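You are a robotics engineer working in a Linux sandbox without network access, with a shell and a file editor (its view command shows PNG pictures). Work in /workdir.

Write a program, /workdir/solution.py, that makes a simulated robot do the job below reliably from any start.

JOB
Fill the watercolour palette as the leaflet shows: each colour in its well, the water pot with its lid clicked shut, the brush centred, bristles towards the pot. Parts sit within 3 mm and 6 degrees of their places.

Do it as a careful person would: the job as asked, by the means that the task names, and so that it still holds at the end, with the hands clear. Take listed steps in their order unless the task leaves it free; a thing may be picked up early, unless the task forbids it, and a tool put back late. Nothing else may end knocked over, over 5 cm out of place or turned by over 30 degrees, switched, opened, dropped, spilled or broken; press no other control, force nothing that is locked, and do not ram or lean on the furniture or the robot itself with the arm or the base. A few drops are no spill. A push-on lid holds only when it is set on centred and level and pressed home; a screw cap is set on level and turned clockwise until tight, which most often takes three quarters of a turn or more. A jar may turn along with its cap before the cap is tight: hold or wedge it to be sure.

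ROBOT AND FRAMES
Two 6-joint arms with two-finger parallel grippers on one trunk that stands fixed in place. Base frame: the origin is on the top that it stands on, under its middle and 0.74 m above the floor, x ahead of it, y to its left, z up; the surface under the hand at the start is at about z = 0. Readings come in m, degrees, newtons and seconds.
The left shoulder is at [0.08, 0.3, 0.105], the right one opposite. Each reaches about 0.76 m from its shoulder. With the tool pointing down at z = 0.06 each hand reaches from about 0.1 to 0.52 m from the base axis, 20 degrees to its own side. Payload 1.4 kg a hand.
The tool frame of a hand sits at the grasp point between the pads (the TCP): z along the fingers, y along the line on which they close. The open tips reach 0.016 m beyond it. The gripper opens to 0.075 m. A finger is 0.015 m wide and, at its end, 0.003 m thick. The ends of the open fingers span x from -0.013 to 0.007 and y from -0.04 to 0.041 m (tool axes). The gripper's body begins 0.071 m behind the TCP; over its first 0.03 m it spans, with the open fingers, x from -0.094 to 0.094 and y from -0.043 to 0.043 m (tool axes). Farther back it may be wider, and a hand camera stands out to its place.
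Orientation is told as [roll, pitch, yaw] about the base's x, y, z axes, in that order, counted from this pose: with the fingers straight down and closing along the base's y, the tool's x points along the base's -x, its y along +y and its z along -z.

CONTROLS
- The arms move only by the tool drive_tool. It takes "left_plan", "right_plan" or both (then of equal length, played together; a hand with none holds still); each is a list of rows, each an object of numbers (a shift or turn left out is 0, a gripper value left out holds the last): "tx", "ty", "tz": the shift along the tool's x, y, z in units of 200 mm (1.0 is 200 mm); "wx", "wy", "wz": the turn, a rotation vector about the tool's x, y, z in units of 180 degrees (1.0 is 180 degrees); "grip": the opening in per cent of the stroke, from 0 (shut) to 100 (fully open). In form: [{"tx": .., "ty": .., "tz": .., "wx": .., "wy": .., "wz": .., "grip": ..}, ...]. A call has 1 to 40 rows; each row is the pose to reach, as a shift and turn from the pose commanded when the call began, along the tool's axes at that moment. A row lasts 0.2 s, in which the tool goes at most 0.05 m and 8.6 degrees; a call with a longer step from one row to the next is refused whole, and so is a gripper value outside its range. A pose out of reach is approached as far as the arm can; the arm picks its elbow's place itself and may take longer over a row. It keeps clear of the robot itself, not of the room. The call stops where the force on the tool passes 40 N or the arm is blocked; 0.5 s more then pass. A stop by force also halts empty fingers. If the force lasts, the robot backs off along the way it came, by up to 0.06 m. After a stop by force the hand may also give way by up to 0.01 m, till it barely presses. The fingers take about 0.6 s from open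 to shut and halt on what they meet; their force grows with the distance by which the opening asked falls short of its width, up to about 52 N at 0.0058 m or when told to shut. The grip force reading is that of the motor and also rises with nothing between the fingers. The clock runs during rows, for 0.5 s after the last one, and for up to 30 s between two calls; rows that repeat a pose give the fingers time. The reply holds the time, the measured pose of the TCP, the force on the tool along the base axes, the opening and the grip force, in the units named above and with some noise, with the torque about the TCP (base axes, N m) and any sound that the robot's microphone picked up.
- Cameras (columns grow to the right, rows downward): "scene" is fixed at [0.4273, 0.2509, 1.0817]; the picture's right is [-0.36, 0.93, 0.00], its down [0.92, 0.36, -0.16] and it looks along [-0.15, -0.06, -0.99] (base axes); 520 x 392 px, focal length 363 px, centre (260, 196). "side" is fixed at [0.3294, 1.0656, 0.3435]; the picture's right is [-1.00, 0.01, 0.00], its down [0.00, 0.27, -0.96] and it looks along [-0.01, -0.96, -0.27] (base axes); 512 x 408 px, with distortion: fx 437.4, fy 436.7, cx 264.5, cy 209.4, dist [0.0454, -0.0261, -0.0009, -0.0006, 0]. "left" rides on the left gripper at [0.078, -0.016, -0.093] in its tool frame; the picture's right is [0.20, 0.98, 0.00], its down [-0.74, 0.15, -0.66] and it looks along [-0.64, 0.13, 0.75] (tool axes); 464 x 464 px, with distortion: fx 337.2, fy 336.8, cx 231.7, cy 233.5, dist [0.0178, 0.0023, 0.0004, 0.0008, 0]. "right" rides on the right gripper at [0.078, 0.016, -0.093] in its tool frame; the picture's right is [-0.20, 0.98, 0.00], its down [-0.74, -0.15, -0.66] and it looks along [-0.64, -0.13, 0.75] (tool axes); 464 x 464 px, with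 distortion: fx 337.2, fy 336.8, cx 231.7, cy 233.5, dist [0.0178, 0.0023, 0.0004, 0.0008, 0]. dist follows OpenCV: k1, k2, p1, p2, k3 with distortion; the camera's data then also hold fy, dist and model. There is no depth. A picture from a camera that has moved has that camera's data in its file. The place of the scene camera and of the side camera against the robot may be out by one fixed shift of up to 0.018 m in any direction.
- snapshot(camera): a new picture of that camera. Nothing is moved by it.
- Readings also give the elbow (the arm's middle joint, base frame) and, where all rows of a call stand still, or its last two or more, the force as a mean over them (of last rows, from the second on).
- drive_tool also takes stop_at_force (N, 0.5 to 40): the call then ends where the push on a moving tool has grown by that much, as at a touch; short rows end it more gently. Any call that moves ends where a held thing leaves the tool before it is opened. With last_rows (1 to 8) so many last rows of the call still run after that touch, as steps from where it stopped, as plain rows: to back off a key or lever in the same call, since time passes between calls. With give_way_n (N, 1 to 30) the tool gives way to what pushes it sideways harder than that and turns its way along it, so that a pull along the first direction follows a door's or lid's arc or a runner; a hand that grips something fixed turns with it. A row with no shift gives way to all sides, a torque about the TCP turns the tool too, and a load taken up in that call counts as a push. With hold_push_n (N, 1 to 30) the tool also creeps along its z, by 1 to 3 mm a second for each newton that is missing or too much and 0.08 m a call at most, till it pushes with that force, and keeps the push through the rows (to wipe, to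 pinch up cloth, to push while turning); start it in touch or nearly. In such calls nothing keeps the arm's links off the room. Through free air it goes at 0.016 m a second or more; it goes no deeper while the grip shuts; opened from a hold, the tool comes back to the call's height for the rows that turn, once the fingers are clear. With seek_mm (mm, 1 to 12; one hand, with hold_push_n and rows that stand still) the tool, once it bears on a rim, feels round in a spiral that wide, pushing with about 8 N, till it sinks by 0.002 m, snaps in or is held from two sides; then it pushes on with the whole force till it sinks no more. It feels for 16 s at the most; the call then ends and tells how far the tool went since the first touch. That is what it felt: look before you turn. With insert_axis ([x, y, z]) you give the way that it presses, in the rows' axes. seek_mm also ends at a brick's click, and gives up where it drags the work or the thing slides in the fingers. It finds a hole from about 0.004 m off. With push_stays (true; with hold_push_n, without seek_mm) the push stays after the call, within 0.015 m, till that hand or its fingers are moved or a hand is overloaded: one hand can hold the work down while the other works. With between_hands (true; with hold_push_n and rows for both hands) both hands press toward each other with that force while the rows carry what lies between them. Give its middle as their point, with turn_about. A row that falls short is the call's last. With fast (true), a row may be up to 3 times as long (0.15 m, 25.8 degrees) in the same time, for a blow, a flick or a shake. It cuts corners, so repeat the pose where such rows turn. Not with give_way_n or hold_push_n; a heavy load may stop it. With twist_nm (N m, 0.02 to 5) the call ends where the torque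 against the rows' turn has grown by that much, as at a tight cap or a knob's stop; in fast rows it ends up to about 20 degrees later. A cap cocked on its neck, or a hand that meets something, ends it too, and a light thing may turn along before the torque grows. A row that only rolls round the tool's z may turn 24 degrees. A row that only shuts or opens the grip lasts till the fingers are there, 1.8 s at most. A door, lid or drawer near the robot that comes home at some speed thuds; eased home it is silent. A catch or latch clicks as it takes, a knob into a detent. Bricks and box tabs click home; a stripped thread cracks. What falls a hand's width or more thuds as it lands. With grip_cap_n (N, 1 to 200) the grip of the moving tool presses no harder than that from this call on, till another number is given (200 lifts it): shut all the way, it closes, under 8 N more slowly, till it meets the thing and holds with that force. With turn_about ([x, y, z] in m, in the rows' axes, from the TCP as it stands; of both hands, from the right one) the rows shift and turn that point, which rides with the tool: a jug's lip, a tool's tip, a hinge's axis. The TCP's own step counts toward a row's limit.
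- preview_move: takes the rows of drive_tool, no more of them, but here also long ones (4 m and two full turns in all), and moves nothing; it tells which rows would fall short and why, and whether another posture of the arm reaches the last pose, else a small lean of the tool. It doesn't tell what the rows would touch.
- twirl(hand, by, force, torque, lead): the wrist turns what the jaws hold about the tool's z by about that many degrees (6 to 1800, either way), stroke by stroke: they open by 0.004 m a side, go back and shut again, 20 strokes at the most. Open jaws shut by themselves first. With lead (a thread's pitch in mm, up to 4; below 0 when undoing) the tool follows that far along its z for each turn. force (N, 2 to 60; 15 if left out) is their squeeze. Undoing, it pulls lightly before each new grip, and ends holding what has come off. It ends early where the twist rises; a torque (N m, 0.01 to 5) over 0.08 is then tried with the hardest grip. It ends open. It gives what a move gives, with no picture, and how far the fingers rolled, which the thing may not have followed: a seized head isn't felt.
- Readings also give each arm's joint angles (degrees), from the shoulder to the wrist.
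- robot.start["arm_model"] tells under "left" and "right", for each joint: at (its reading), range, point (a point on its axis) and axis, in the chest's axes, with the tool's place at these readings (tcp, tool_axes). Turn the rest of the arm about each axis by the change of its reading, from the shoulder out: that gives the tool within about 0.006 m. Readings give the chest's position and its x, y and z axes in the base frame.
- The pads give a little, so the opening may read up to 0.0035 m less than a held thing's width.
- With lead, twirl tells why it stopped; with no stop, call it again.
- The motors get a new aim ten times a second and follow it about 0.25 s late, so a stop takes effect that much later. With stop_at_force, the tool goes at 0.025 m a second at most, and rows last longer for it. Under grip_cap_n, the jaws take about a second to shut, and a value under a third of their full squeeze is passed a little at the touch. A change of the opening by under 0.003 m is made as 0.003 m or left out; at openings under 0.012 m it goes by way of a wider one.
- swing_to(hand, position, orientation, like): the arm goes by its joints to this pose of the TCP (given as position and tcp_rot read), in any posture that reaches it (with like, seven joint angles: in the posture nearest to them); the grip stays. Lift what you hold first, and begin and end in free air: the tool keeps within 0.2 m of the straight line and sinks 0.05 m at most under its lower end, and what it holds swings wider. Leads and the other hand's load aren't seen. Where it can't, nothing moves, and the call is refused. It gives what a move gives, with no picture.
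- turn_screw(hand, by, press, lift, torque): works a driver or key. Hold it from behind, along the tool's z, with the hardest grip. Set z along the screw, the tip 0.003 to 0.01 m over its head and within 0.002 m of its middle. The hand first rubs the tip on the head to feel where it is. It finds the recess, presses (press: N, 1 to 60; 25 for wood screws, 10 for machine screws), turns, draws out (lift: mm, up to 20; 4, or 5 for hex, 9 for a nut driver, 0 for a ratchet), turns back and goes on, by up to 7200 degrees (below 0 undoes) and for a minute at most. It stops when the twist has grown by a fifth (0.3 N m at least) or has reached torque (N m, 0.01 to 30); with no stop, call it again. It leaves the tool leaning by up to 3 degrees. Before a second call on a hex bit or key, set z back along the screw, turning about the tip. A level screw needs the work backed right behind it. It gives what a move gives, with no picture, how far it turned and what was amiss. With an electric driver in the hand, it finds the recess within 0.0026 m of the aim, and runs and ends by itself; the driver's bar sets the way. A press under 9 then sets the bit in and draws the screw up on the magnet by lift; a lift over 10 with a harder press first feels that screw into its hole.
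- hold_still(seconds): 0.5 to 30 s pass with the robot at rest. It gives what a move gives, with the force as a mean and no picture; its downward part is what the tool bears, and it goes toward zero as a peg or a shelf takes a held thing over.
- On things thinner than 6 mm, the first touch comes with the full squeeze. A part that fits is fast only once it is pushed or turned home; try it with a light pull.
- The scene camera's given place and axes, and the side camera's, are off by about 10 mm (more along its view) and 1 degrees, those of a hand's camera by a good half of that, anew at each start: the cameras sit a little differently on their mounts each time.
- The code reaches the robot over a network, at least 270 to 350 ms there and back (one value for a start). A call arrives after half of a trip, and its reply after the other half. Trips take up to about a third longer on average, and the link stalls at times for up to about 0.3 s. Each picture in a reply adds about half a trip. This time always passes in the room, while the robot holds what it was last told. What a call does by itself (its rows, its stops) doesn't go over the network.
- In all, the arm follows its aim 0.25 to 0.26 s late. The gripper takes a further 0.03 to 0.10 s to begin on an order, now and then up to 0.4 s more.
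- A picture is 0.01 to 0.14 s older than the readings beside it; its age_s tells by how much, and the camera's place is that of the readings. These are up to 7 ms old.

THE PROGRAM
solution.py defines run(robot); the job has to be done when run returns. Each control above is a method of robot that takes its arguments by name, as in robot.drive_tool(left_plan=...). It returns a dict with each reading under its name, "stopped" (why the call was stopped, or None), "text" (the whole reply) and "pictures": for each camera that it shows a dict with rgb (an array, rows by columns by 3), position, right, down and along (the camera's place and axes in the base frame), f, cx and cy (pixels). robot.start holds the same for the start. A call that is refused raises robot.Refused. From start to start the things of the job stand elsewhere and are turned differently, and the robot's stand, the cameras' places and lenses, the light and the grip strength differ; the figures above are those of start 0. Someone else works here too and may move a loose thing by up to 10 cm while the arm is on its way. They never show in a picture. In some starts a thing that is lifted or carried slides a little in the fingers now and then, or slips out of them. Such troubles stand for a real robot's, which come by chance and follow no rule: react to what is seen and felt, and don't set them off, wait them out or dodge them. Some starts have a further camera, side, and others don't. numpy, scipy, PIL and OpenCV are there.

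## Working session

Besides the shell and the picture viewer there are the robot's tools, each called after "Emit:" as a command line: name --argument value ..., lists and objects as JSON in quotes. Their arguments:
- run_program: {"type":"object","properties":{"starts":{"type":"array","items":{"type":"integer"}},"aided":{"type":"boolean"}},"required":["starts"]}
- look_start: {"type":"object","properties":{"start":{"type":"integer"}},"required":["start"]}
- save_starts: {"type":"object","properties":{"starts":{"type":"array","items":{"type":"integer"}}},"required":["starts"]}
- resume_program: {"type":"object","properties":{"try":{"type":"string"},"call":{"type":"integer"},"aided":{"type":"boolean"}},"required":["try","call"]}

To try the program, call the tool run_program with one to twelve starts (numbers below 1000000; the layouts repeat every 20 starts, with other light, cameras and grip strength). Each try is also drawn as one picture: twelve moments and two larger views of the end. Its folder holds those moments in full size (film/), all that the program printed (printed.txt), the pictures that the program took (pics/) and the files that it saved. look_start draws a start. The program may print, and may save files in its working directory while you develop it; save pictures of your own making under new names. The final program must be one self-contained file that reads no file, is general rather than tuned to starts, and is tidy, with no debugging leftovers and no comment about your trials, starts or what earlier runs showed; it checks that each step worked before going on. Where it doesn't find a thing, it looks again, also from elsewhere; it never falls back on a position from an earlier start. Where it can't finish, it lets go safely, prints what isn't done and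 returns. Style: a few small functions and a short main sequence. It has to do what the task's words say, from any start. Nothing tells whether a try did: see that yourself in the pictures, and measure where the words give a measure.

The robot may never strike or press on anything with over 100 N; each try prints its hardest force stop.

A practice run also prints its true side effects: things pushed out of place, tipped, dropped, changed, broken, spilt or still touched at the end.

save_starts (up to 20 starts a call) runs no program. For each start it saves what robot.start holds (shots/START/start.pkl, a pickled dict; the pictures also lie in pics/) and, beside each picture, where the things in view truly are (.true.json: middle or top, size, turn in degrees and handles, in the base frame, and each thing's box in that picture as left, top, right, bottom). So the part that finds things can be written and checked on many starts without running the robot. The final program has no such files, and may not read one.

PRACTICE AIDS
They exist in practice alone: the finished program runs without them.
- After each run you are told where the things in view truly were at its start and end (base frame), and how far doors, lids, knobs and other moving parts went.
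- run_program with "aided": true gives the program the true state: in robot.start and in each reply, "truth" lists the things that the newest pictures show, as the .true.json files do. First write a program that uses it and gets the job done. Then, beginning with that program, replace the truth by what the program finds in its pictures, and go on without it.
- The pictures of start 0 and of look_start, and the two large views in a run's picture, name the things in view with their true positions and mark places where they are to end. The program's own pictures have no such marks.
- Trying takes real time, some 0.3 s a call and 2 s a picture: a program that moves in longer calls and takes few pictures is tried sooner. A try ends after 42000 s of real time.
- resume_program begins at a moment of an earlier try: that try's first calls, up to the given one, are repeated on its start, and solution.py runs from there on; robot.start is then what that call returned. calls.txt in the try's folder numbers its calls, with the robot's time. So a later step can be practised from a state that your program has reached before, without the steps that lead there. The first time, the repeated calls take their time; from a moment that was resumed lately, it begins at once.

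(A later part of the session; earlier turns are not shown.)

```bash
cd /workdir; sed -n 420,860p solution.py
```

```text
        self.aim, self.adrift = self.chain.tool, True

    @property
    def opening(self):
        return self.reply['left_opening']

    @property
    def tool(self):
        return self.true_pose(self.angles)

    def true_pose(self, q):
        return self.chain.forward(q + self.offsets + self.sag * self.chain.load(q))

    def reaches(self, T, margin=3 * DEG):
        q = self.chain.inverse(T)
        low, high = self.chain.limits.T + self.offsets
        return q is not None and q[2] > ELBOW_BEND and all((low + margin < q) & (q < high - margin))

    def joints(self, T):
        q = self.chain.inverse(T)
        if q is None:
            raise Trouble('a pose is out of reach')
        return q - self.offsets - self.sag * self.chain.load(q)

    def call(self, control, **arguments):
        try:
            return getattr(self.robot, control)(**arguments)
        except self.robot.Refused as refusal:
            raise Trouble(f'{control} was refused: {refusal}') from refusal

    def note(self, reply):
        self.reply, self.heard = reply, self.heard + str(reply.get('heard', ''))
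        R = Rotation.from_euler('xyz', reply['left_tcp_rot'], degrees=True).as_matrix()
        self.read = pose(R @ DOWN, reply['left_position'])
        q = self.chain.inverse(self.read)
        self.angles = np.radians(reply['left_joint angles'])[JOINTS] if q is None else q

    def swing(self, T):
        """Go to a pose by the joints, which also tells anew what pose the robot was last commanded."""
        aim = self.chain.forward(self.joints(T))
        rot = Rotation.from_matrix(aim[:3, :3] @ DOWN).as_euler('xyz', degrees=True)
        self.note(self.call('swing_to', hand='left', position=aim[:3, 3].tolist(), orientation=rot.tolist(),
                            like=list(self.reply['left_joint angles'])))
        self.aim, self.adrift = aim, False

    def rows(self, aims):
        steps = [between(self.aim, T) / np.repeat([0.2, np.pi], 3) for T in aims]
        return [dict(zip(('tx', 'ty', 'tz', 'wx', 'wy', 'wz'), step.tolist())) for step in steps]

    def allows(self, poses):
        """Whether the robot, which keeps clear of its own body, would let the tool get to the poses."""
        postures = [self.joints(T) for T in poses]
        hub = np.r_[postures[0][0], HUB, postures[0][5]]
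        way = [*np.linspace(self.angles, hub, 7), *np.linspace(hub, postures[0], 7), *postures]
        return 'fall short' not in self.call('preview_move', left_plan=self.rows(map(self.chain.forward, way)))['text']

    def play(self, postures, opening=None, slack=20 * MM, **options):
        """Run through joint postures, one to a row, and end within the slack of the last one."""
        postures = np.clip(postures, *(self.chain.limits.T + [[DEG / 2], [-DEG / 2]]))
        for first in range(0, len(postures), 40):
            aims = [self.chain.forward(q) for q in postures[first:first + 40]]
            rows = self.rows(aims)
            if opening is not None:
                rows[0]['grip'] = float(np.clip(100 * opening / STROKE, 0, 100))
            self.note(self.call('drive_tool', left_plan=rows, **options))
            self.aim, self.adrift = aims[-1], self.adrift or 'out of reach' in self.reply['text']
            if self.reply['stopped'] or norm(between(self.aim, self.read)[:3]) > slack:
                self.aim, self.adrift = self.read, True
                raise Trouble(self.reply['stopped'] or 'the arm did not get where it was sent')

    def spaced(self, postures, step):
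        """Postures from the commanded one through the given ones, at most a row's step apart."""
        out = [self.chain.inverse(self.aim)]
        for q in postures:
            start = out[-1]
            path = [self.chain.forward(start + f * (q - start)) for f in np.linspace(0, 1, 5)]
            gaps = np.array([between(A, B) for A, B in zip(path, path[1:])])
            count = int(4 * (norm(gaps.reshape(4, 2, 3), axis=2) / [step, 7 * DEG]).max()) + 1
            out += [start + (q - start) * (i + 1) / count for i in range(count)]
        return out[1:]

    def glide(self, poses, step):
        """Move through nearby poses in straight lines, leading each joint by its friction."""
        here, path = self.tool, []
        for T in poses:
            gap = between(here, T)
            count = int(max(norm(gap[:3]) / step, norm(gap[3:]) / (6 * step))) + 1
            path += [self.joints(here @ nudge(gap * (i + 1) / count)) for i in range(count)]
            here = T
        postures, behind = [], self.angles
        for q in path:
            lead = np.clip(2 * (q - behind), -FRICTION, FRICTION)
            postures.append(q + lead + self.droop)
            behind = np.clip(behind, q - FRICTION / 2, q + FRICTION / 2)
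        self.play(self.spaced(postures, 0.04))

    def settle(self, T):
        """Go to a nearby pose and shake the joints free of their friction there."""
        q = self.joints(T)
        way = self.spaced([q + self.droop], 6 * MM)
        shakes = [way[-1] + SHAKE * size for size in np.repeat([1.6, -1.4, 1.2, -1, 0.8, -0.6], 2)]
        self.play(way + shakes + way[-1:])
        lag = np.clip(0.3 * (q - self.angles), -FRICTION / 2, FRICTION / 2)
        self.droop = np.clip(self.droop + lag, -2 * FRICTION, 2 * FRICTION)

    def lean_on(self, T, point, force):
        """Aim the joints beyond a pose, just so that their springs push a point down with about that force."""
        q = self.joints(T)
        levers = [apply(self.chain.forward(q + 1e-4 * e) - self.chain.forward(q), point)[2] / 1e-4 for e in np.eye(6)]
        beyond = q - force * np.array(levers) / STIFFNESS
        self.play(self.spaced([beyond], 3 * MM) + [beyond] * 3, slack=np.inf)

    def grip(self, opening, force=None):
        options = {} if force is None else dict(grip_cap_n=force)
        self.play([self.chain.inverse(self.aim)] * 2, opening, **options)

    def look(self):
        """A picture from the hand's camera, with the camera's true pose."""
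        picture = Picture(self.robot.snapshot(camera='left')['pictures']['left'])
        q = self.chain.inverse(picture.pose @ inv(self.told_mount))
        self.angles = self.angles if q is None else q
        tool = self.tool
        picture.pose = tool @ self.mount
        picture.hand = [Solid(apply(tool, hull)) for hull in hand_hulls(self.opening)]
        return picture


# ---------------------------------------------------------------- the things on the table

def lying(step, turns, *tilts):
    """Attitudes with some tilts about a thing's x and y, each at all headings."""
    return [turn(yaw * DEG * Z) @ turn(np.r_[tilt, 0] * DEG) for tilt in tilts for yaw in range(0, turns, step)]


def tilted_way(side, pivot, tilt, steps):
    """Poses that are shifted to one side and up (mm), and turned about a pivot by a share of a tilt (degrees)."""
    return [shift((side * aside + Z * up) * MM) @ about(pivot * MM, tilt * share * DEG) for aside, up, share in steps]


class Thing:
    """Something with an outline to find in pictures and convex hulls to keep clear of."""
    tone, hulls, pose = 'white', (), None
    spindle = np.zeros(3)  # the axis about which it is round, if any

    def __init__(self, name):
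        self.name = name

    def solids(self):
        return [] if self.pose is None else [Solid(apply(self.pose, hull)) for hull in self.hulls]

    def slip(self, picture, T):
        """How far along its x axis it lies from a pose, where its outline alone cannot be trusted to tell."""
        return 0

    def covers(self, point):
        """Whether a point lies on the thing as seen from above."""
        return any(solid.distance(np.r_[point[:2], solid.centre[2]]) < 6 * MM for solid in self.solids())


class Board(Thing):
    tone, hulls = 'grey', [box((640, 270, 30), -15 * Z)]

    def outline(self, eye):
        return frame((0, 0, 0), 640, 270, (40, 20), -1, 0, 0.02)


class Leaflet(Thing):
    hulls = [np.array([(x, y, z) for x in (-215, 215) for y, z in ((-100, 0), (52, 268), (100, 268), (100, 0))]) * MM]

    def outline(self, eye):
        a, b, c, d = (-210, -96, 2), (210, -96, 2), (210, 57, 265), (-210, 57, 265)
        return np.vstack([edge(a, b, Y, 30), edge(d, c, -Y, 30), edge(a, d, X, 20), edge(b, c, -X, 20)])


class Palette(Thing):
    hulls = [box((250, 150, 20), -10 * Z)] + [box((8, 17, 17), (x, -56, 8.5)) for x in (-40, 20)]
    rim = frame((0, 0, 0), 250, 150, (30, 18), -1, 0, 0.02)

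    def __init__(self, parts):
        super().__init__('palette')
        self.parts = parts

    def outline(self, eye):
        return np.vstack([self.rim] + [part.mark() + np.r_[part.place[:3, 3], np.zeros(7)] for part in self.parts])


class Part(Thing):
    """A thing that belongs at a place in the palette's frame."""
    twins = [np.eye(4)]  # turns that leave it as it was
    flips = [np.eye(4)]  # turns that leave only its shape as it was
    handle, bite = np.zeros(3), 9 * MM  # where it is taken, and how far down the fingers go
    distance, shade = 0.15, 0.18  # how far off to look at it, and how much its brightness varies
    slack, doubt = 0, (10, 10, 4, 10, 10, 10)  # how far a first guess of its pose may be out
    depth = 3.5 * MM  # how far over its seat it may still be when it is let go
    axis = Z  # which of its axes must line up with its place
    doubtful = False  # whether it may just as well lie the other way round

    def __init__(self, name, place=None, tint=None):
        super().__init__(name)
        self.place, self.tint, self.last_seen, self.handled, self.done = place, tint, None, False, False

    def lose(self):
        if self.pose is not None:
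            self.last_seen, self.pose = self.pose, None

    def find_at(self, T):
        """Take it to lie at a pose; in doubt, the way round that it was last."""
        turned = self.doubtful and T is not None and T[:3, 2] @ self.last_seen[:3, 2] < -0.5
        self.pose = T @ self.flips[1] if turned else T

    def mismatch(self, picture, T):
        """How unlike the part's colour the picture is at a pose, allowing for glare, shade and a colour cast."""
        tint, points = self.look_from(unit(apply(inv(T), picture.eye)))
        points = apply(T, points)[picture.shows(apply(T, points))]
        if len(points) < 4:
            return 2.0
        colour = picture.colour(points)
        gain, oddness = self.lighting(picture, T, colour, tint)
        error, glare, shade = gain * colour - tint, 0.3 * np.subtract(250, tint), self.shade * np.array(tint)
        scatter = 100 * AXES + np.outer(glare, glare) + np.outer(shade, shade)
        return oddness + np.sqrt(error @ np.linalg.solve(scatter, error))

    def lighting(self, picture, T, colour, tint):
        """A gain that makes up for the light on it, and a cost for colour where it should be white or the reverse."""
        return 1, 0

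    def look_from(self, side):
        """The colour that it shows to one side, and where."""
        return self.tint, self.face

    def mark(self):
        """What shows of its place on the palette."""
        return np.zeros((0, 10))

    def up(self):
        """Which of its sides lies uppermost, in its own frame."""
        return max(np.vstack([AXES, -AXES]), key=self.pose[2, :3].dot)

    def closings(self):
        """The directions in which the fingers can close on it, in its own frame."""
        return [axis for axis in np.vstack([AXES, -AXES]) if not axis @ self.up()]

    def extent(self, axis):
        return np.ptp(self.hulls[0] @ axis)

    def lands(self, up):
        """How far from upright it comes to rest when it is let go with that side up."""
        planes = self.shape.planes
        return np.arccos(-planes[np.argmax(planes[:, :3] @ up / planes[:, 3]), 2])

    def shape(self):
        return Solid(self.hulls[0])

    def paths(self):
        """Chains of its poses, in the palette's frame, that lead it into its place."""
        return [[self.place @ step @ twin for step in way] for twin in self.twins for way in self.ways_in()]


class Pan(Part):
    hulls, twins, flips = [box(PAN_SIZE)], [np.eye(4), pose(turn(np.pi * Z))], [np.eye(4), pose(turn(np.pi * Y))]
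    paint, groove = frame((0, 0, 6.7), 21.3, 33.3, (6, 9)), frame((0, 0, 6.9), 21.9, 33.9, (4, 6))
    rim, well = frame((0, 0, 7), 22.6, 34.6, (5, 7)), frame(-Z, 25.2, 37.2, (4, 5))
    face, shade = grid((-4, 0, 4), (-8, 0, 8), [7]) * MM, 0.1
    rests = lying(15, 180, (0, 0)) + lying(20, 360, (20, 0), (0, 25), (90, 0), (0, 90))

    def outline(self, eye):
        inner = [self.paint] if self.name != 'white pan' else [self.groove] * int(norm(eye) < 0.16)
        return np.vstack([tub_outline(eye)] + inner * int(unit(eye)[2] > 0.2))

    def lighting(self, picture, T, colour, tint):
        across = self.rim[:, None, :3] + np.linspace(-0.7, 0.7, 5)[:, None] * MM * self.rim[:, None, 6:9]
        colours, blur = picture.sample(picture.pixels(apply(T, across))), 0.2 * norm(T[:3, 3] - picture.eye)
        white = np.percentile(colours[np.arange(len(colours)), colours.min(2).argmax(1)], 60, axis=0).clip(1)
        stained = max(0.8 - blur - white.min() / white.max(), 0)
        bare = max((colour / white).min() - 0.8 - blur, 0) * (tint not in PALE)
        return (235 / white.mean() / (1 + blur)) ** 0.6, 20 * stained + 30 * bare

    def look_from(self, side):
        if side[2] > 0.2:
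            return self.tint, self.face
        return PAINTS['white'], self.face * ([1, 1, -1] if side[2] < -0.2 else [0.5, 0.5, 0])

    def lose(self):
        """Only the groove round its paint tells a pale pan's faces apart, so once handled it is in doubt."""
        super().lose()
        self.doubtful = self.handled and self.tint in PALE

    def groove_depth(self, picture, T):
        """How much darker than paint and rim a picture is between them, for a quarter of the way round."""
        rows = frame((0, 0, 6.9), 21.9, 33.9, (12, 12), trim=0.15)
        points = apply(T, rows[:, None, :3] + np.arange(-2.4, 1.3, 0.2)[:, None] * MM * rows[:, None, 6:9])
        profiles = picture.sample(picture.pixels(points)).reshape(8, 6, -1, 3).mean(1)
        banks = np.minimum(np.maximum.accumulate(profiles, 1), np.maximum.accumulate(profiles[:, ::-1], 1)[:, ::-1])
        return np.sort((banks - profiles).max((1, 2)) * picture.shows(points[:, -1]).reshape(8, 6).all(1))[-2]

    def mark(self):
        return self.paint[1::2] if self.done else self.well

    def ways_in(self):
        """Dip one corner into the well, draw it into the well's corner, and lay the pan level."""
        for sides in grid((-1, 1), (-1, 1), [0]):
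            yield tilted_way(sides, (sides - Z) * PAN_SIZE / 2, np.cross(Z, sides * [7.5, 5, 0]),
                             [(-2.6, 11, 1), (-2.6, 2.5, 1), (5, 2.5, 1), (5, 1, 0.2), (1, -1.5, 0)])


class Round(Part):
    spindle, twins = Z, [level((0, 0, 0), yaw * DEG) for yaw in range(0, 360, 15)]

    def up(self):
        return unit(self.pose[2, :3] * ([0, 0, 1] if abs(self.pose[2, 2]) > 0.7 else [1, 1, 0]))

    def closings(self):
        return ring(16) if self.up()[2] else [side * np.cross(Z, self.up()) for side in (-1, 1)]


class Pot(Round):
    tone, hulls, bite, depth = 'grey', [drum(22, -18, 18)], 15 * MM, 5 * MM
    face, rests = ring(8) * 12 * MM + 18 * MM * Z, [AXES] + lying(15, 360, (15, 0), (90, 0))

    def outline(self, eye):
        blur = max(0.5, 4 * norm(eye))
        inside = [circle(17.9 * Z, 21.6 - blur, 36)] * int(eye[2] > 0)
        return np.vstack(drum_outline(eye, 21.6 + blur, 17.9, 1) + inside)

    def mark(self):
        return super().mark() if self.done else circle(-8 * Z, 22.8, 24)

    def ways_in(self):
        """Dip one side of its foot into the well, draw it against the wall, and stand the pot up."""
        for side in ring(4):
            yield tilted_way(side, 22 * side - 18 * Z, np.cross(Z, side) * 6,
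                             [(-2.5, 15, 1), (-2.5, 6.5, 1), (5, 6.5, 1), (4, 3, 0.2), (-3, 1, -0.3), (0, -5, 0)])


class Lid(Round):
    tone, hulls, bite, depth = 'grey', [drum(25, -6, 6)], 9.5 * MM, 3.3 * MM
    face, rests = ring(8) * 15 * MM + 6 * MM * Z, [AXES] + lying(30, 360, (15, 0))

    def outline(self, eye):
        return np.vstack(drum_outline(eye, 25.1, 5.6, 0))

    def ways_in(self):
        """Hook one side of its skirt over the pot's rim, and lay the lid level."""
        for side in ring(4):
            yield tilted_way(side, 23 * side - 6 * Z, np.cross(Z, side) * 12,
                             [(4, 14, 1), (4, 0, 1), (-6, 0, 1), (-6, -1, 0.4), (-3, -3, 0), (0, -1, 0)])


class Brush(Part):
    tone, hulls, bite = 'red', [box((173, 11, 11))], 10.5 * MM
    face, rests = np.linspace(-55 * MM * X, 20 * MM * X, 9), lying(4, 360, (0, 0))
    axis, slack, doubt, distance = X, 0.1, (10, 10, 4, 2, 2, 5), 0.19
    spindle, handle = X, -7 * MM * X

    def outline(self, eye):
        handle = ((-86.7, -61.5, (3, 5.45), 6), (-61.5, 38.3, (5.45, 5.45), 18))
        sides = [side for a, b, radii, count in handle for side in limb(a * X, b * X, radii, eye, count)]
        return np.vstack(sides + [band(-86.7, 3, eye, X, 1), band(38.3, 5.3, eye, -X, 1), band(58.5, 5, eye, X, 0)])

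    def slip(self, picture, T):
        """Follow the red of the handle to where the ferrule begins."""
        shifts, eye = np.arange(-40, 41), apply(inv(T), picture.eye)
        points = apply(T, np.vstack([band(38.3 + x, 5.3, eye, X, 1)[:, :3] for x in shifts]))
        red, green, _ = picture.sample(picture.pixels(points)).clip(1).T
        redness = np.clip(10 * (0.83 - green / red), -1, 1) * picture.shows(points)
        return shifts[np.argmax(np.cumsum(redness.reshape(len(shifts), -1).mean(1)) - 0.1 * abs(shifts))] * MM

    def closings(self):
        return [Y, -Y]

    def ways_in(self):
        yield [shift(up * MM * Z) for up in (17, 0)]


def all_parts():
    """The parts in the order of the leaflet's steps, each with its place."""
    pans = [Pan(f'{colour} pan', shift((well + Z) * MM), PAINTS[colour]) for colour, well in zip(PAINTS, WELLS)]
    return pans + [Pot('water pot', shift((POT_WELL + 8 * Z) * MM), (175, 173, 169)),
                   Lid('lid', shift((POT_WELL + 23 * Z) * MM), (108, 176, 169)),
                   Brush('brush', shift(np.array([1.9, -56, 10.5]) * MM), (200, 100, 85))]


# ---------------------------------------------------------------- keeping clear of them

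def wire(corners, gap):
    """The corners, and points along all lines between them."""
    points = np.vstack([np.linspace(a, b, int(norm(a - b) / gap) + 2) for a, b in itertools.combinations(corners, 2)])
    return np.vstack([corners, points[np.unique((points / (0.6 * gap)).round(), axis=0, return_index=True)[1]]])


ARM_BASE = np.array([0.06, 0.3, 0])
RIGHT_BASE, RIGHT_REST = np.array([0.06, -0.3, 0]), np.array([0.24, -0.48, 0.14])
# The table, the trunk, the left arm's base and the right arm at rest.
FIXTURES = [Solid(corners) for corners in (
    box((4000, 4000, 100), -50 * Z), drum(58, 0, 110), drum(52, 0, 170) + ARM_BASE,
    np.vstack([drum(32, 0, 800), drum(65, 0, 400) + RIGHT_BASE]),
    np.vstack([drum(65, 0, 400) + RIGHT_BASE, drum(80, -20, 260) + RIGHT_REST]))]
FLOOR = Solid(box((4000, 4000, 60)))  # the layer in which parts may lie unseen
BALL = unit(grid(*[(-1, 0, 1)] * 3))
FINGER_POINTS = np.vstack([wire(np.array(piece) * MM, gap * MM) for piece, gap in zip(FINGER_PIECES, (6, 16))])
BODY_POINTS = np.vstack([wire(box((108, 110, 26), (-42, 0, -78)), 30 * MM), drum(34, -190, -130) - 44 * MM * X,
                         np.linspace([-0.01, 0, -0.11], CAMERA, 8)])


def clearances(arm, T, opening, solids, load=np.zeros((0, 3))):
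    """The gap between the hand, with the points that it carries, and each of the solids."""
    finger = FINGER_POINTS + Y * opening / 2
    camera = arm.mount[:3, 3] + 19 * MM * BALL + 5 * MM * unit(CAMERA)
    wrist = apply(T @ inv(arm.chain.tool), arm.chain.wrist)
    motor = wrist + 0.055 * unit(np.cross(np.cross(Z, wrist - ARM_BASE), -T[:3, 2])) + 0.045 * BALL
    points = np.vstack([apply(T, np.vstack([finger, finger * [1, -1, 1], BODY_POINTS, camera, load])), motor])
    return np.array([s.distance(points).min() if norm(s.centre - T[:3, 3]) < s.radius + 0.3 else 1 for s in solids])


def outward(p):
    return unit((p - ARM_BASE) * [1, 1, 0])


def stance(p, lean, roll):
    """The tool's axes over a place: leaned away from the arm's base, then rolled."""
    return turn(heading(outward(p)) * Z) @ turn(-lean * DEG * Y) @ DOWN @ turn(roll * DEG * Z)


def exits(arm, T):
    """Postures above a pose, drawn in or leaned only as far as need be."""
    out, found = outward(T[:3, 3]), []
    for height in (0.012, 0.025, 0.045, 0.08, 0.13):
        options = sorted(grid((0, 15, 30, 50, 80, -20), (0, 7, 15, 30)), key=lambda c: abs(c[0]) + 2 * c[1])
        poses = (shift(height * Z - back * MM * out) @ about(T[:3, 3], lean * DEG * np.cross(out, Z)) @ T
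                 for back, lean in options)
        found += [arm.joints(above) for above in itertools.islice(filter(arm.reaches, poses), 1)]
    return found


def route(arm, goal, opening, solids, load):
    """The shortest of some chains of postures that lead to a pose clear of the solids."""
    start, first, last = arm.tool, arm.angles, arm.joints(goal)
    ends = [(T[:3, 3], clearances(arm, T, opening, solids, load)) for T in (start, goal)]
    ends = [(p, np.minimum(gaps, max(gaps.min(), 4 * MM)) - 2 * MM) for p, gaps in ends]
```

```bash
cd /workdir; sed -n 860,1260p solution.py
```

```text
    ends = [(p, np.minimum(gaps, max(gaps.min(), 4 * MM)) - 2 * MM) for p, gaps in ends]

    @functools.cache
    def free(a, b, margin):
        """Whether the way keeps the margin; near its ends it only has to draw away from what is close there."""
        for q in np.linspace(a, b, int(np.abs(np.subtract(b, a)).max() / (3 * DEG)) + 3)[1:]:
            T = arm.true_pose(q)
            needs = [gaps + np.where(gaps < 0, 0.5, 0.25) * max(norm(T[:3, 3] - p) - 0.01, 0) for p, gaps in ends]
            if any(clearances(arm, T, opening, solids, load) < np.minimum(*needs).clip(max=margin)):
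                return False
        return True

    hubs = [[np.r_[first[0] * a + last[0] * (1 - a), HUB, first[5] * b + last[5] * (1 - b)]]
            for a, b in grid((0, 0.5, 1), (0, 0.5, 1))]
    hubs += [[np.r_[0, HUB, q[5]] for q in (first, last)]]
    ups, downs = ([[]] + [[q] for q in exits(arm, T)] for T in (start, goal))
    paths = [[first] + up + hub + down + [last] for up in ups for hub in [[]] + hubs for down in downs]
    paths.sort(key=lambda path: norm(np.diff(path, axis=0) * [1, 1, 1, 0.5, 0.5, 0.2], axis=1).sum())
    for margin, path in itertools.product((13 * MM if len(load) else 20 * MM, 8 * MM, 2 * MM), paths):
        if all(free(tuple(a), tuple(b), margin) for a, b in zip(path, path[1:])):
            return path[1:]
    raise Trouble('there is no clear way for the arm')


def viewpoints(arm, target, solids, distance, roll=0, lean=0):
    """Poses from which the hand's camera looks steeply at a place, past the fingertips; the best come first."""
    options = []
    for leaning, rolling, farther in grid(range(-10, 50, 10), range(-100, 101, 25), (0, 0.03, 0.07)):
        R = stance(target, leaning, rolling)
        for up, aside in ((14, 0), (0, 0), (16, 20), (16, -20)):
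            ray = R @ arm.mount[:3, :3] @ turn(np.radians([up, aside, 0])) @ Z
            unwished = abs(rolling - roll) + abs(leaning - lean)
            cost = 60 * (1 + ray[2]) + 150 * farther + unwished / 6 - up / 5 + abs(aside)
            options.append((cost, pose(R, target - (distance + farther) * ray - R @ arm.mount[:3, 3])))
    for _, T in sorted(options, key=lambda option: option[0]):
        if arm.reaches(T) and arm.joints(T)[2] < ELBOW_FOLD and min(clearances(arm, T, STROKE, solids)) > 25 * MM:
            yield T


# ---------------------------------------------------------------- calibration

def find_mount(arm):
    """Where the hand's camera sits against the fingers, from their outline in its picture."""
    picture, fingers = arm.look(), Thing('fingers')
    fingers.tone, fingers.outline = 'grey', lambda eye: finger_outline(arm.opening)
    picture.pose, picture.hand = pose(arm.told_mount[:3, :3], CAMERA), []
    guesses = [shift(depth * MM * picture.pose[:3, 2] + across * MM * picture.pose[:3, 0])
               for depth in range(-21, 22, 3) for across in (-8, 0, 8)]
    T, score = picture.search(fingers, guesses, 0.02, (8, 8, 8, 0.4, 0.4, 0.4))
    if score < 0.5:
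        raise Trouble('the hand does not see its fingers well enough')
    return inv(T) @ picture.pose


def fit_arm(arm, views, palette):
    """Joint offsets and camera mount that make all views agree on a level palette; gives its pose and the misfit."""
    mount = arm.mount

    def misfit(x):
        arm.offsets, arm.mount = x[:6], mount @ nudge(x[6:12])
        lying = level(np.r_[palette[:2, 3], PALETTE_TOP] + x[12:15], heading(palette[:, 0]) + x[15])
        return lying, np.array([between(arm.true_pose(q), lying @ inv(seen) @ inv(arm.mount)) for q, seen in views])

    spread = np.r_[np.array([0.2, 1.5, 1.5, 2, 2, 3]) * DEG, [0.5 * MM] * 3, [0.3 * DEG] * 3, 0.1, 0.1, 1.5 * MM, 1]
    noise = np.repeat([0.7 * MM, 0.2 * DEG], 3)
    best = least_squares(lambda x: np.r_[(misfit(x)[1] / noise).ravel(), x / spread], np.zeros(16),
                         x_scale=spread, loss='soft_l1')
    lying, errors = misfit(best.x)
    return lying, np.median(norm(errors[:, :3], axis=1))


# ---------------------------------------------------------------- the arm among the things

TILTS = np.vstack([12 * ring(8), 24 * ring(8)])
STEEP = np.sin(24 * DEG)


def headings(p, step, turns=360):
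    return [level(p, yaw * DEG) for yaw in range(0, turns, step)]


def levelled(T, height):
    return level(np.r_[T[:2, 3], height], heading(T[:, 0]))


def steep(part, eye):
    """Whether a part is seen steeply enough, as against its top and the table, for its edges to be trusted."""
    return min(unit(eye - part.pose[:3, 3])[2], unit(apply(inv(part.pose), eye)) @ part.up()) > STEEP


class Bench:
    """The arm, where the things are believed to be, and what the hand holds."""

    def __init__(self, robot):
        self.robot, self.arm, self.parts = robot, Arm(robot), all_parts()
        self.palette, self.board, self.leaflet = Palette(self.parts), Board('board'), Leaflet('leaflet')
        self.clutter, self.held, self.grasp, self.correction = [], None, None, np.eye(4)
        self.grasps_tried, self.ways_tried, self.places_tried, self.misses = [], [], [], 0
        self.unsure = False  # whether things need to be looked over anew

    def solids(self, *left_out):
        things = [self.palette, self.board, self.leaflet] + self.parts
        solids = [solid for thing in things if thing not in left_out for solid in thing.solids()]
        return FIXTURES + self.clutter + solids

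    def set_palette(self, T):
        self.palette.pose, self.unsure = T, False
        for part in self.parts:
            if part.done:
                part.pose = T @ part.place

    def travel(self, goal, opening=None):
        """Go to a pose in free air, round everything that is known; slowly and low with a load."""
        load = apply(self.grasp, wire(self.held.hulls[0], 12 * MM)) if self.held else np.zeros((0, 3))
        path = route(self.arm, goal, max(self.arm.opening, opening or 0), self.solids(self.held) + [FLOOR], load)
        postures = self.arm.spaced(path, 0.014 if self.held else 0.03) + path[-1:]
        self.arm.play(postures, opening, slack=25 * MM if self.arm.adrift else 10 * MM)
        if self.arm.adrift:
            self.arm.swing(goal)

    def view(self, target, distance, roll=0, lean=0, opening=STROKE):
        """Take a picture of a place from above."""
        poses = viewpoints(self.arm, target, self.solids() + [FLOOR], distance, roll, lean)
        for T in itertools.islice(poses, 0, 25, 5):
            try:
                self.travel(T, opening)
                return self.arm.look()
            except Trouble:
                continue
        raise Trouble('there is no place to look from')

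    def spot(self, thing, picture, spread, turns=(), axes=AXES, firmness=1):
        """A thing's pose in a picture and its score: near where it was, unless it fits much better elsewhere."""
        picture.blockers = self.solids(thing, self.board)[len(FIXTURES):]
        T, score = picture.fit(thing, thing.pose, spread, axes)
        if score < 0.7:
            spindle = thing.pose[:3, :3] @ thing.spindle
            turns = [vector - spindle * (spindle @ vector) for vector in np.reshape(turns, (-1, 3)) @ axes.T * DEG]
            guesses = [thing.pose] + [about(thing.pose[:3, 3], vector) @ thing.pose for vector in turns]
            far, better = picture.search(thing, guesses, 0.015, spread, axes)
            jump = norm(between(thing.pose, far) / np.repeat([MM, DEG], 3))
            T, score = (far, better) if better > score + 0.04 + 0.006 * firmness * jump else (T, score)
        slip = thing.slip(picture, T)
        return picture.fit(thing, T @ shift(slip * X), spread, axes) if abs(slip) > 2.5 * MM else (T, score)

    def check_palette(self, picture):
        T, score = self.spot(self.palette, picture, (4, 4, 2, 0.5, 0.5, 1))
        self.unsure = score < 0.42
        if self.unsure:
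            raise Trouble('the palette is not where it was')
        self.set_palette(T)

    def sees(self, part, picture, spread=(3, 3, 2, 4, 4, 4)):
        """Whether a part lies about where it is thought to; it is then known more exactly."""
        T, score = self.spot(part, picture, spread, TILTS)
        T = T @ min(part.flips, key=lambda flip: part.mismatch(picture, T @ flip) + apart(flip, np.eye(4)))
        if score < 0.43 or part.mismatch(picture, T) > 7:
            return False
        part.pose = levelled(T, T[2, 3]) if T[2, 2] > np.cos(4.5 * DEG) else T
        return True

    def follows(self, part, picture):
        """Whether a part may still lie where it is thought to; a flat view tells nothing against that."""
        return not steep(part, picture.eye) or self.sees(part, picture)

    def check_loose(self, part, picture):
        if not self.follows(part, picture):
            part.lose()
            raise Trouble(f'the {part.name} is not where it was')

    def release(self):
        part, self.held = self.held, None
        part.pose = self.arm.tool @ self.grasp
        return part

    def feel_grip(self):
        """Whether a part is between the fingers; one that no longer is counts as lost."""
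        if self.held and abs(self.arm.opening + MM - self.held.extent(self.grasp[1, :3])) > 4 * MM:
            self.release().lose()
        return self.held is not None

    def check_held(self, part, picture):
        """Find how the part sits between the fingers."""
        if not self.feel_grip():
            raise Trouble(f'the {part.name} is not between the fingers')
        tool = self.arm.tool
        part.pose = tool @ self.grasp
        if steep(part, picture.eye):
            swivels = np.outer(range(-35, 36, 10), Y)
            T, score = self.spot(part, picture, (1.5, 0.4, 1.5, 1, 3, 1), swivels, tool[:3, :3], firmness=2)
            if score > 0.4:
                part.pose, self.grasp = T, inv(tool) @ T


# ---------------------------------------------------------------- finding the large things

PLAN = np.dstack(np.meshgrid(np.arange(0, 0.9, 0.002), np.arange(-0.4, 0.8, 0.002), [0.015], indexing='ij'))
ASIDE = [pose(stance(place, 0, 0), place) for place in np.array([[0.14, 0.46, 0.11], [0.17, 0.62, 0.14]])]


def mounds(picture):
    """Corners of hulls round the large yellow things that lie about, such as a rag."""
    red, green, blue = np.moveaxis(picture.sample(picture.pixels(PLAN)), -1, 0)
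    yellow = (green - blue - np.maximum(red - green, 0) > 32) & picture.shows(PLAN.reshape(-1, 3)).reshape(red.shape)
    large = cv2.morphologyEx(yellow.astype(np.uint8), cv2.MORPH_OPEN, np.ones((15, 15)))
    count, labels = cv2.connectedComponents(large)
    patches = [PLAN[labels == label] * [1, 1, 0] for label in range(1, count)]
    rims = [points[ConvexHull(points[:, :2]).vertices] for points in patches]
    return [np.vstack([rim, 0.6 * rim + 0.4 * rim.mean(0) + 0.05 * Z]) for rim in rims]


def overview(bench):
    """Move the arm aside and find the large things in the fixed camera's picture, which is returned."""
    for aside in ASIDE[::1 if bench.held else -1]:
        bench.travel(aside)
        scene = Picture(bench.robot.snapshot(camera='scene')['pictures']['scene'])
        scene.pose = bench.correction @ scene.pose
        guesses = headings((0.35, 0.15, PALETTE_TOP), 3)
        T, score = scene.search(bench.palette, guesses, 0.25, (30, 30, 25, 1, 1, 2), tries=12)
        if score > 0.4:
            bench.set_palette(levelled(T, PALETTE_TOP))
            scene.pose = bench.palette.pose @ inv(T) @ scene.pose
            furnish(bench, scene)
            if bench.board.pose is not None:
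                return scene
    raise Trouble('the palette and its board are not in sight')


def furnish(bench, scene):
    """Place the board, the leaflet and any clutter."""
    for thing, height, away in ((bench.board, BOARD_TOP, 0), (bench.leaflet, 0, 0.25)):
        guesses = [T @ shift(away * Y) for T in headings(np.r_[bench.palette.pose[:2, 3], height], 2)]
        T, score = scene.search(thing, guesses, 0.15, (20, 20, 3, 0.3, 0.3, 2), tries=12)
        thing.pose = levelled(T, height) if score > 0.35 else thing.pose
    scene.blockers = bench.leaflet.solids() + [Solid(apply(bench.palette.pose, box((270, 170, 40))))]
    bench.clutter = [Solid(corners) for corners in mounds(scene)]
    scene.blockers = bench.leaflet.solids() + FIXTURES[1:]


def find_palette(bench, picture):
    """The pose of the palette in a picture and its score; guesses lie so close that no well is taken for the next."""
    T, shifts = bench.palette.pose, np.arange(-60, 61, 15) * MM
    guesses = [shift((x, y, 0)) @ about(T[:3, 3], yaw * DEG * Z) @ T for x, y, yaw in grid(shifts, shifts, (-4, 0, 4))]
    return picture.search(bench.palette, guesses, 0.025, (20, 20, 20, 4, 4, 4), tries=8)


def calibrate(bench):
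    """Look at the palette from several sides to learn where the hand truly is."""
    arm, palette, views = bench.arm, bench.palette, []
    if bench.leaflet.pose is not None:
        padded = np.vstack([corner + 0.025 * BALL for corner in Leaflet.hulls[0]])
        bench.clutter.append(Solid(apply(bench.leaflet.pose, padded)))
    for aside, roll, lean, distance in ((0, 0, 0, 0.24), (50, -75, 0, 0.18), (50, 50, 20, 0.2), (-40, 100, 10, 0.18),
                                        (-40, -25, 30, 0.18), (0, -100, 10, 0.22), (-20, 25, -10, 0.18)):
        middle = palette.pose[:3, 3]
        picture = bench.view(middle + aside * MM * outward(middle), distance, roll, lean)
        T, score = find_palette(bench, picture)
        if score > 0.58:
            views.append((arm.angles, inv(picture.pose) @ T))
            palette.pose = levelled(T, PALETTE_TOP)
    if len(views) < 4:
        raise Trouble('the hand does not see the palette well enough')
    palette.pose, error = fit_arm(arm, views, palette.pose)
    if error > 4 * MM:
        raise Trouble('the views of the palette do not agree')


def raise_arms(bench):
    """Park the right arm out of the way and lift the left hand."""
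    bench.arm.call('swing_to', hand='right', position=RIGHT_REST.tolist(), orientation=[0, -5, -45])
    bench.arm.swing(shift(0.03 * Z) @ bench.arm.tool)


def get_ready(bench):
    """Find the large things, and line up the two cameras and the left arm."""
    bench.arm.offsets, bench.arm.mount = np.zeros(6), find_mount(bench.arm)
    overview(bench)
    seen = bench.palette.pose
    calibrate(bench)
    bench.correction = bench.palette.pose @ inv(seen)


# ---------------------------------------------------------------- finding the parts

TABLE = grid(np.arange(0.03, 0.75, 0.05), np.arange(-0.3, 0.75, 0.05), [0.015])
PROBES = [(Pan('white pan'), 0.88), (Pan('pan'), 1), (Pot('pot'), 1), (Lid('lid'), 1), (Brush('brush'), 1)]
PLAIN, UNLIKE = 8, 13  # the costs up to which a sighting is beyond doubt, and from which on it is ruled out


def blobs(picture, least):
    """Places within reach that have edges on all sides as seen from above, the plainest first."""
    plan = cv2.GaussianBlur(picture.sample(picture.pixels(PLAN)), (0, 0), 0.8)
    slope, walls = np.stack(np.gradient(plan, axis=(0, 1)), -1), []
    for x, y, _ in ring(12):
        wall = np.maximum(norm(slope @ [x, y], axis=2) - 0.6 * norm(slope @ [y, -x], axis=2), 0)
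        walls.append(np.max([np.roll(wall, (round(r * x), round(r * y)), (0, 1)) for r in range(2, 14)], 0))
    enclosed = cv2.GaussianBlur(np.exp(np.log1p(walls).mean(0)), (0, 0), 3)
    peaks = (enclosed == cv2.dilate(enclosed, np.ones((15, 15)))) & (enclosed > least)
    points = PLAN[peaks][np.argsort(-enclosed[peaks])]
    return [p for p in points[picture.shows(points)] if 0.09 < norm(p - ARM_BASE) < 0.69]


def ground(bench, eye, point):
    """The place on the pot, the palette, the board or the table where a thing lies that is seen through a point."""
    pots = [(POT_TOP, part) for part in bench.parts if part.done and isinstance(part, Pot)]
    for top, thing in pots + [(PALETTE_TOP, bench.palette), (BOARD_TOP, bench.board), (MM, None)]:
        foot = eye + (point - eye) * (top + 0.01 - eye[2]) / (point[2] - eye[2]) - 0.01 * Z
        if thing is None or any(solid.distance(foot - 5 * MM * Z) < 0 for solid in thing.solids()):
            return foot


def sightings(bench, picture, scene, points, wanted):
    """What the things at some points of a picture could be: a part, its pose and a cost for each guess."""
    found = []
    for probe, weight in PROBES:
        parts = [part for part in wanted if type(part) is type(probe)]
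        for point in points[:1 if isinstance(probe, Brush) else None] * bool(parts):
            foot = ground(bench, picture.eye, point)
            guesses = [pose(R, foot + Z * probe.extent(R[2]) / 2) for R in probe.rests]
            T, score = picture.search(probe, guesses, 0.6 * probe.extent(Y) + probe.slack, probe.doubt, tries=3)
            score *= weight * min(0.2 + picture.shows(apply(T, picture.trace(probe.outline, T)[0][:, :3])).mean(), 1)
            for part, flip in itertools.product(parts * int(score > 0.5), probe.flips):
                cost = 15 * (0.8 - score) + 10 * norm(T[:3, 3] - picture.eye) + 4 * np.sqrt(abs(1 - (T @ flip)[2, 2]))
                found.append((part, T @ flip, cost + part.mismatch(picture, T @ flip) + part.mismatch(scene, T @ flip)))
    return found


def match(found, wanted):
    """Give each part one sighting, no two of them at the same place, in the cheapest way; returns the costs."""
    places, best = [], {}
    for part, T, cost in sorted(found, key=lambda sighting: sighting[2]):
        if all(norm(T[:3, 3] - p) > 0.02 for p in places):
            places.append(T[:3, 3])
        best.setdefault((part, np.argmin([norm(T[:3, 3] - p) for p in places])), (cost, T))
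    options = [[best.get((part, i), (UNLIKE, None)) for i in range(len(places) + len(wanted))] for part in wanted]
    costs = {}
    for row, column in zip(*linear_sum_assignment([[cost for cost, _ in line] for line in options])):
        costs[wanted[row]], T = options[row][column]
        wanted[row].find_at(T)
    return costs


class Search:
    """A search with the hand's camera for all parts but some known ones."""

    def __init__(self, bench, scene, known):
        self.bench, self.scene, self.known, self.found = bench, scene, known, []
        self.wanted = [part for part in bench.parts if part not in known]
        self.costs = dict.fromkeys(self.wanted, UNLIKE)
        for part in self.wanted:
            part.lose()

    def look_at(self, target, roll):
        """Look round a place; gives a test of what other places that picture has shown well."""
        try:
            picture = self.bench.view(target, 0.17, roll)
        except Trouble:
            return lambda p: False
        picture.blockers = self.scene.blockers
        near = [p for p in [target] + blobs(picture, 14) if norm(p - picture.eye) < 0.3]
        for part, T, cost in sightings(self.bench, picture, self.scene, near, self.wanted):
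            if all(norm(T[:3, 3] - other.pose[:3, 3]) > 0.011 for other in self.known):
                self.found.append((part, T, cost))
        self.costs = match(self.found, self.wanted)
        return lambda p: norm(p - picture.eye) < 0.23 and picture.shows(p + 0.03 * ring(4)).all()

    def comb(self, points, roll, limit):
        """Look at one place after another until all parts are found for less than a cost."""
        while True:
            sure = self.known + [part for part, cost in self.costs.items() if cost < limit]
            points = [p for p in points if not any(part.covers(p) for part in sure)]
            if not points or len(sure) == len(self.bench.parts):
                return
            shown = self.look_at(points[0], roll)
            points = [p for p in points[1:] if not shown(p)]


def take_stock(bench):
    """Find the parts that are not where they were thought to be.

    Look first where they were last seen, then where the fixed camera shows something, then everywhere.
    If one does not turn up plainly, another loose part may have been taken for it, so those are sought anew too.
    """
    scene = overview(bench)
    if bench.held:
        return
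    board, = bench.board.solids()
    hints = [p for p in blobs(scene, 10) if board.distance(p) < 0.25][:30]
    everywhere = [p for p in TABLE if 0.1 < norm(p - ARM_BASE) < 0.67 and board.distance(p) < 0.2]
    placed = [part for part in bench.parts if part.done]
    for known in ([part for part in bench.parts if part.done or any(map(part.covers, hints))], placed):
        search = Search(bench, scene, known)
        for part in search.wanted:
            if part.last_seen is not None and search.costs[part] > PLAIN:
                search.look_at(part.last_seen[:3, 3], 0)
        search.comb(hints, 0, PLAIN)
        if known == placed or all(cost < PLAIN + 1 for cost in search.costs.values()):
            break
    search.comb(hints, 70, (PLAIN + UNLIKE) / 2)
    search.comb(sorted(everywhere, key=board.distance), -40, UNLIKE)
```

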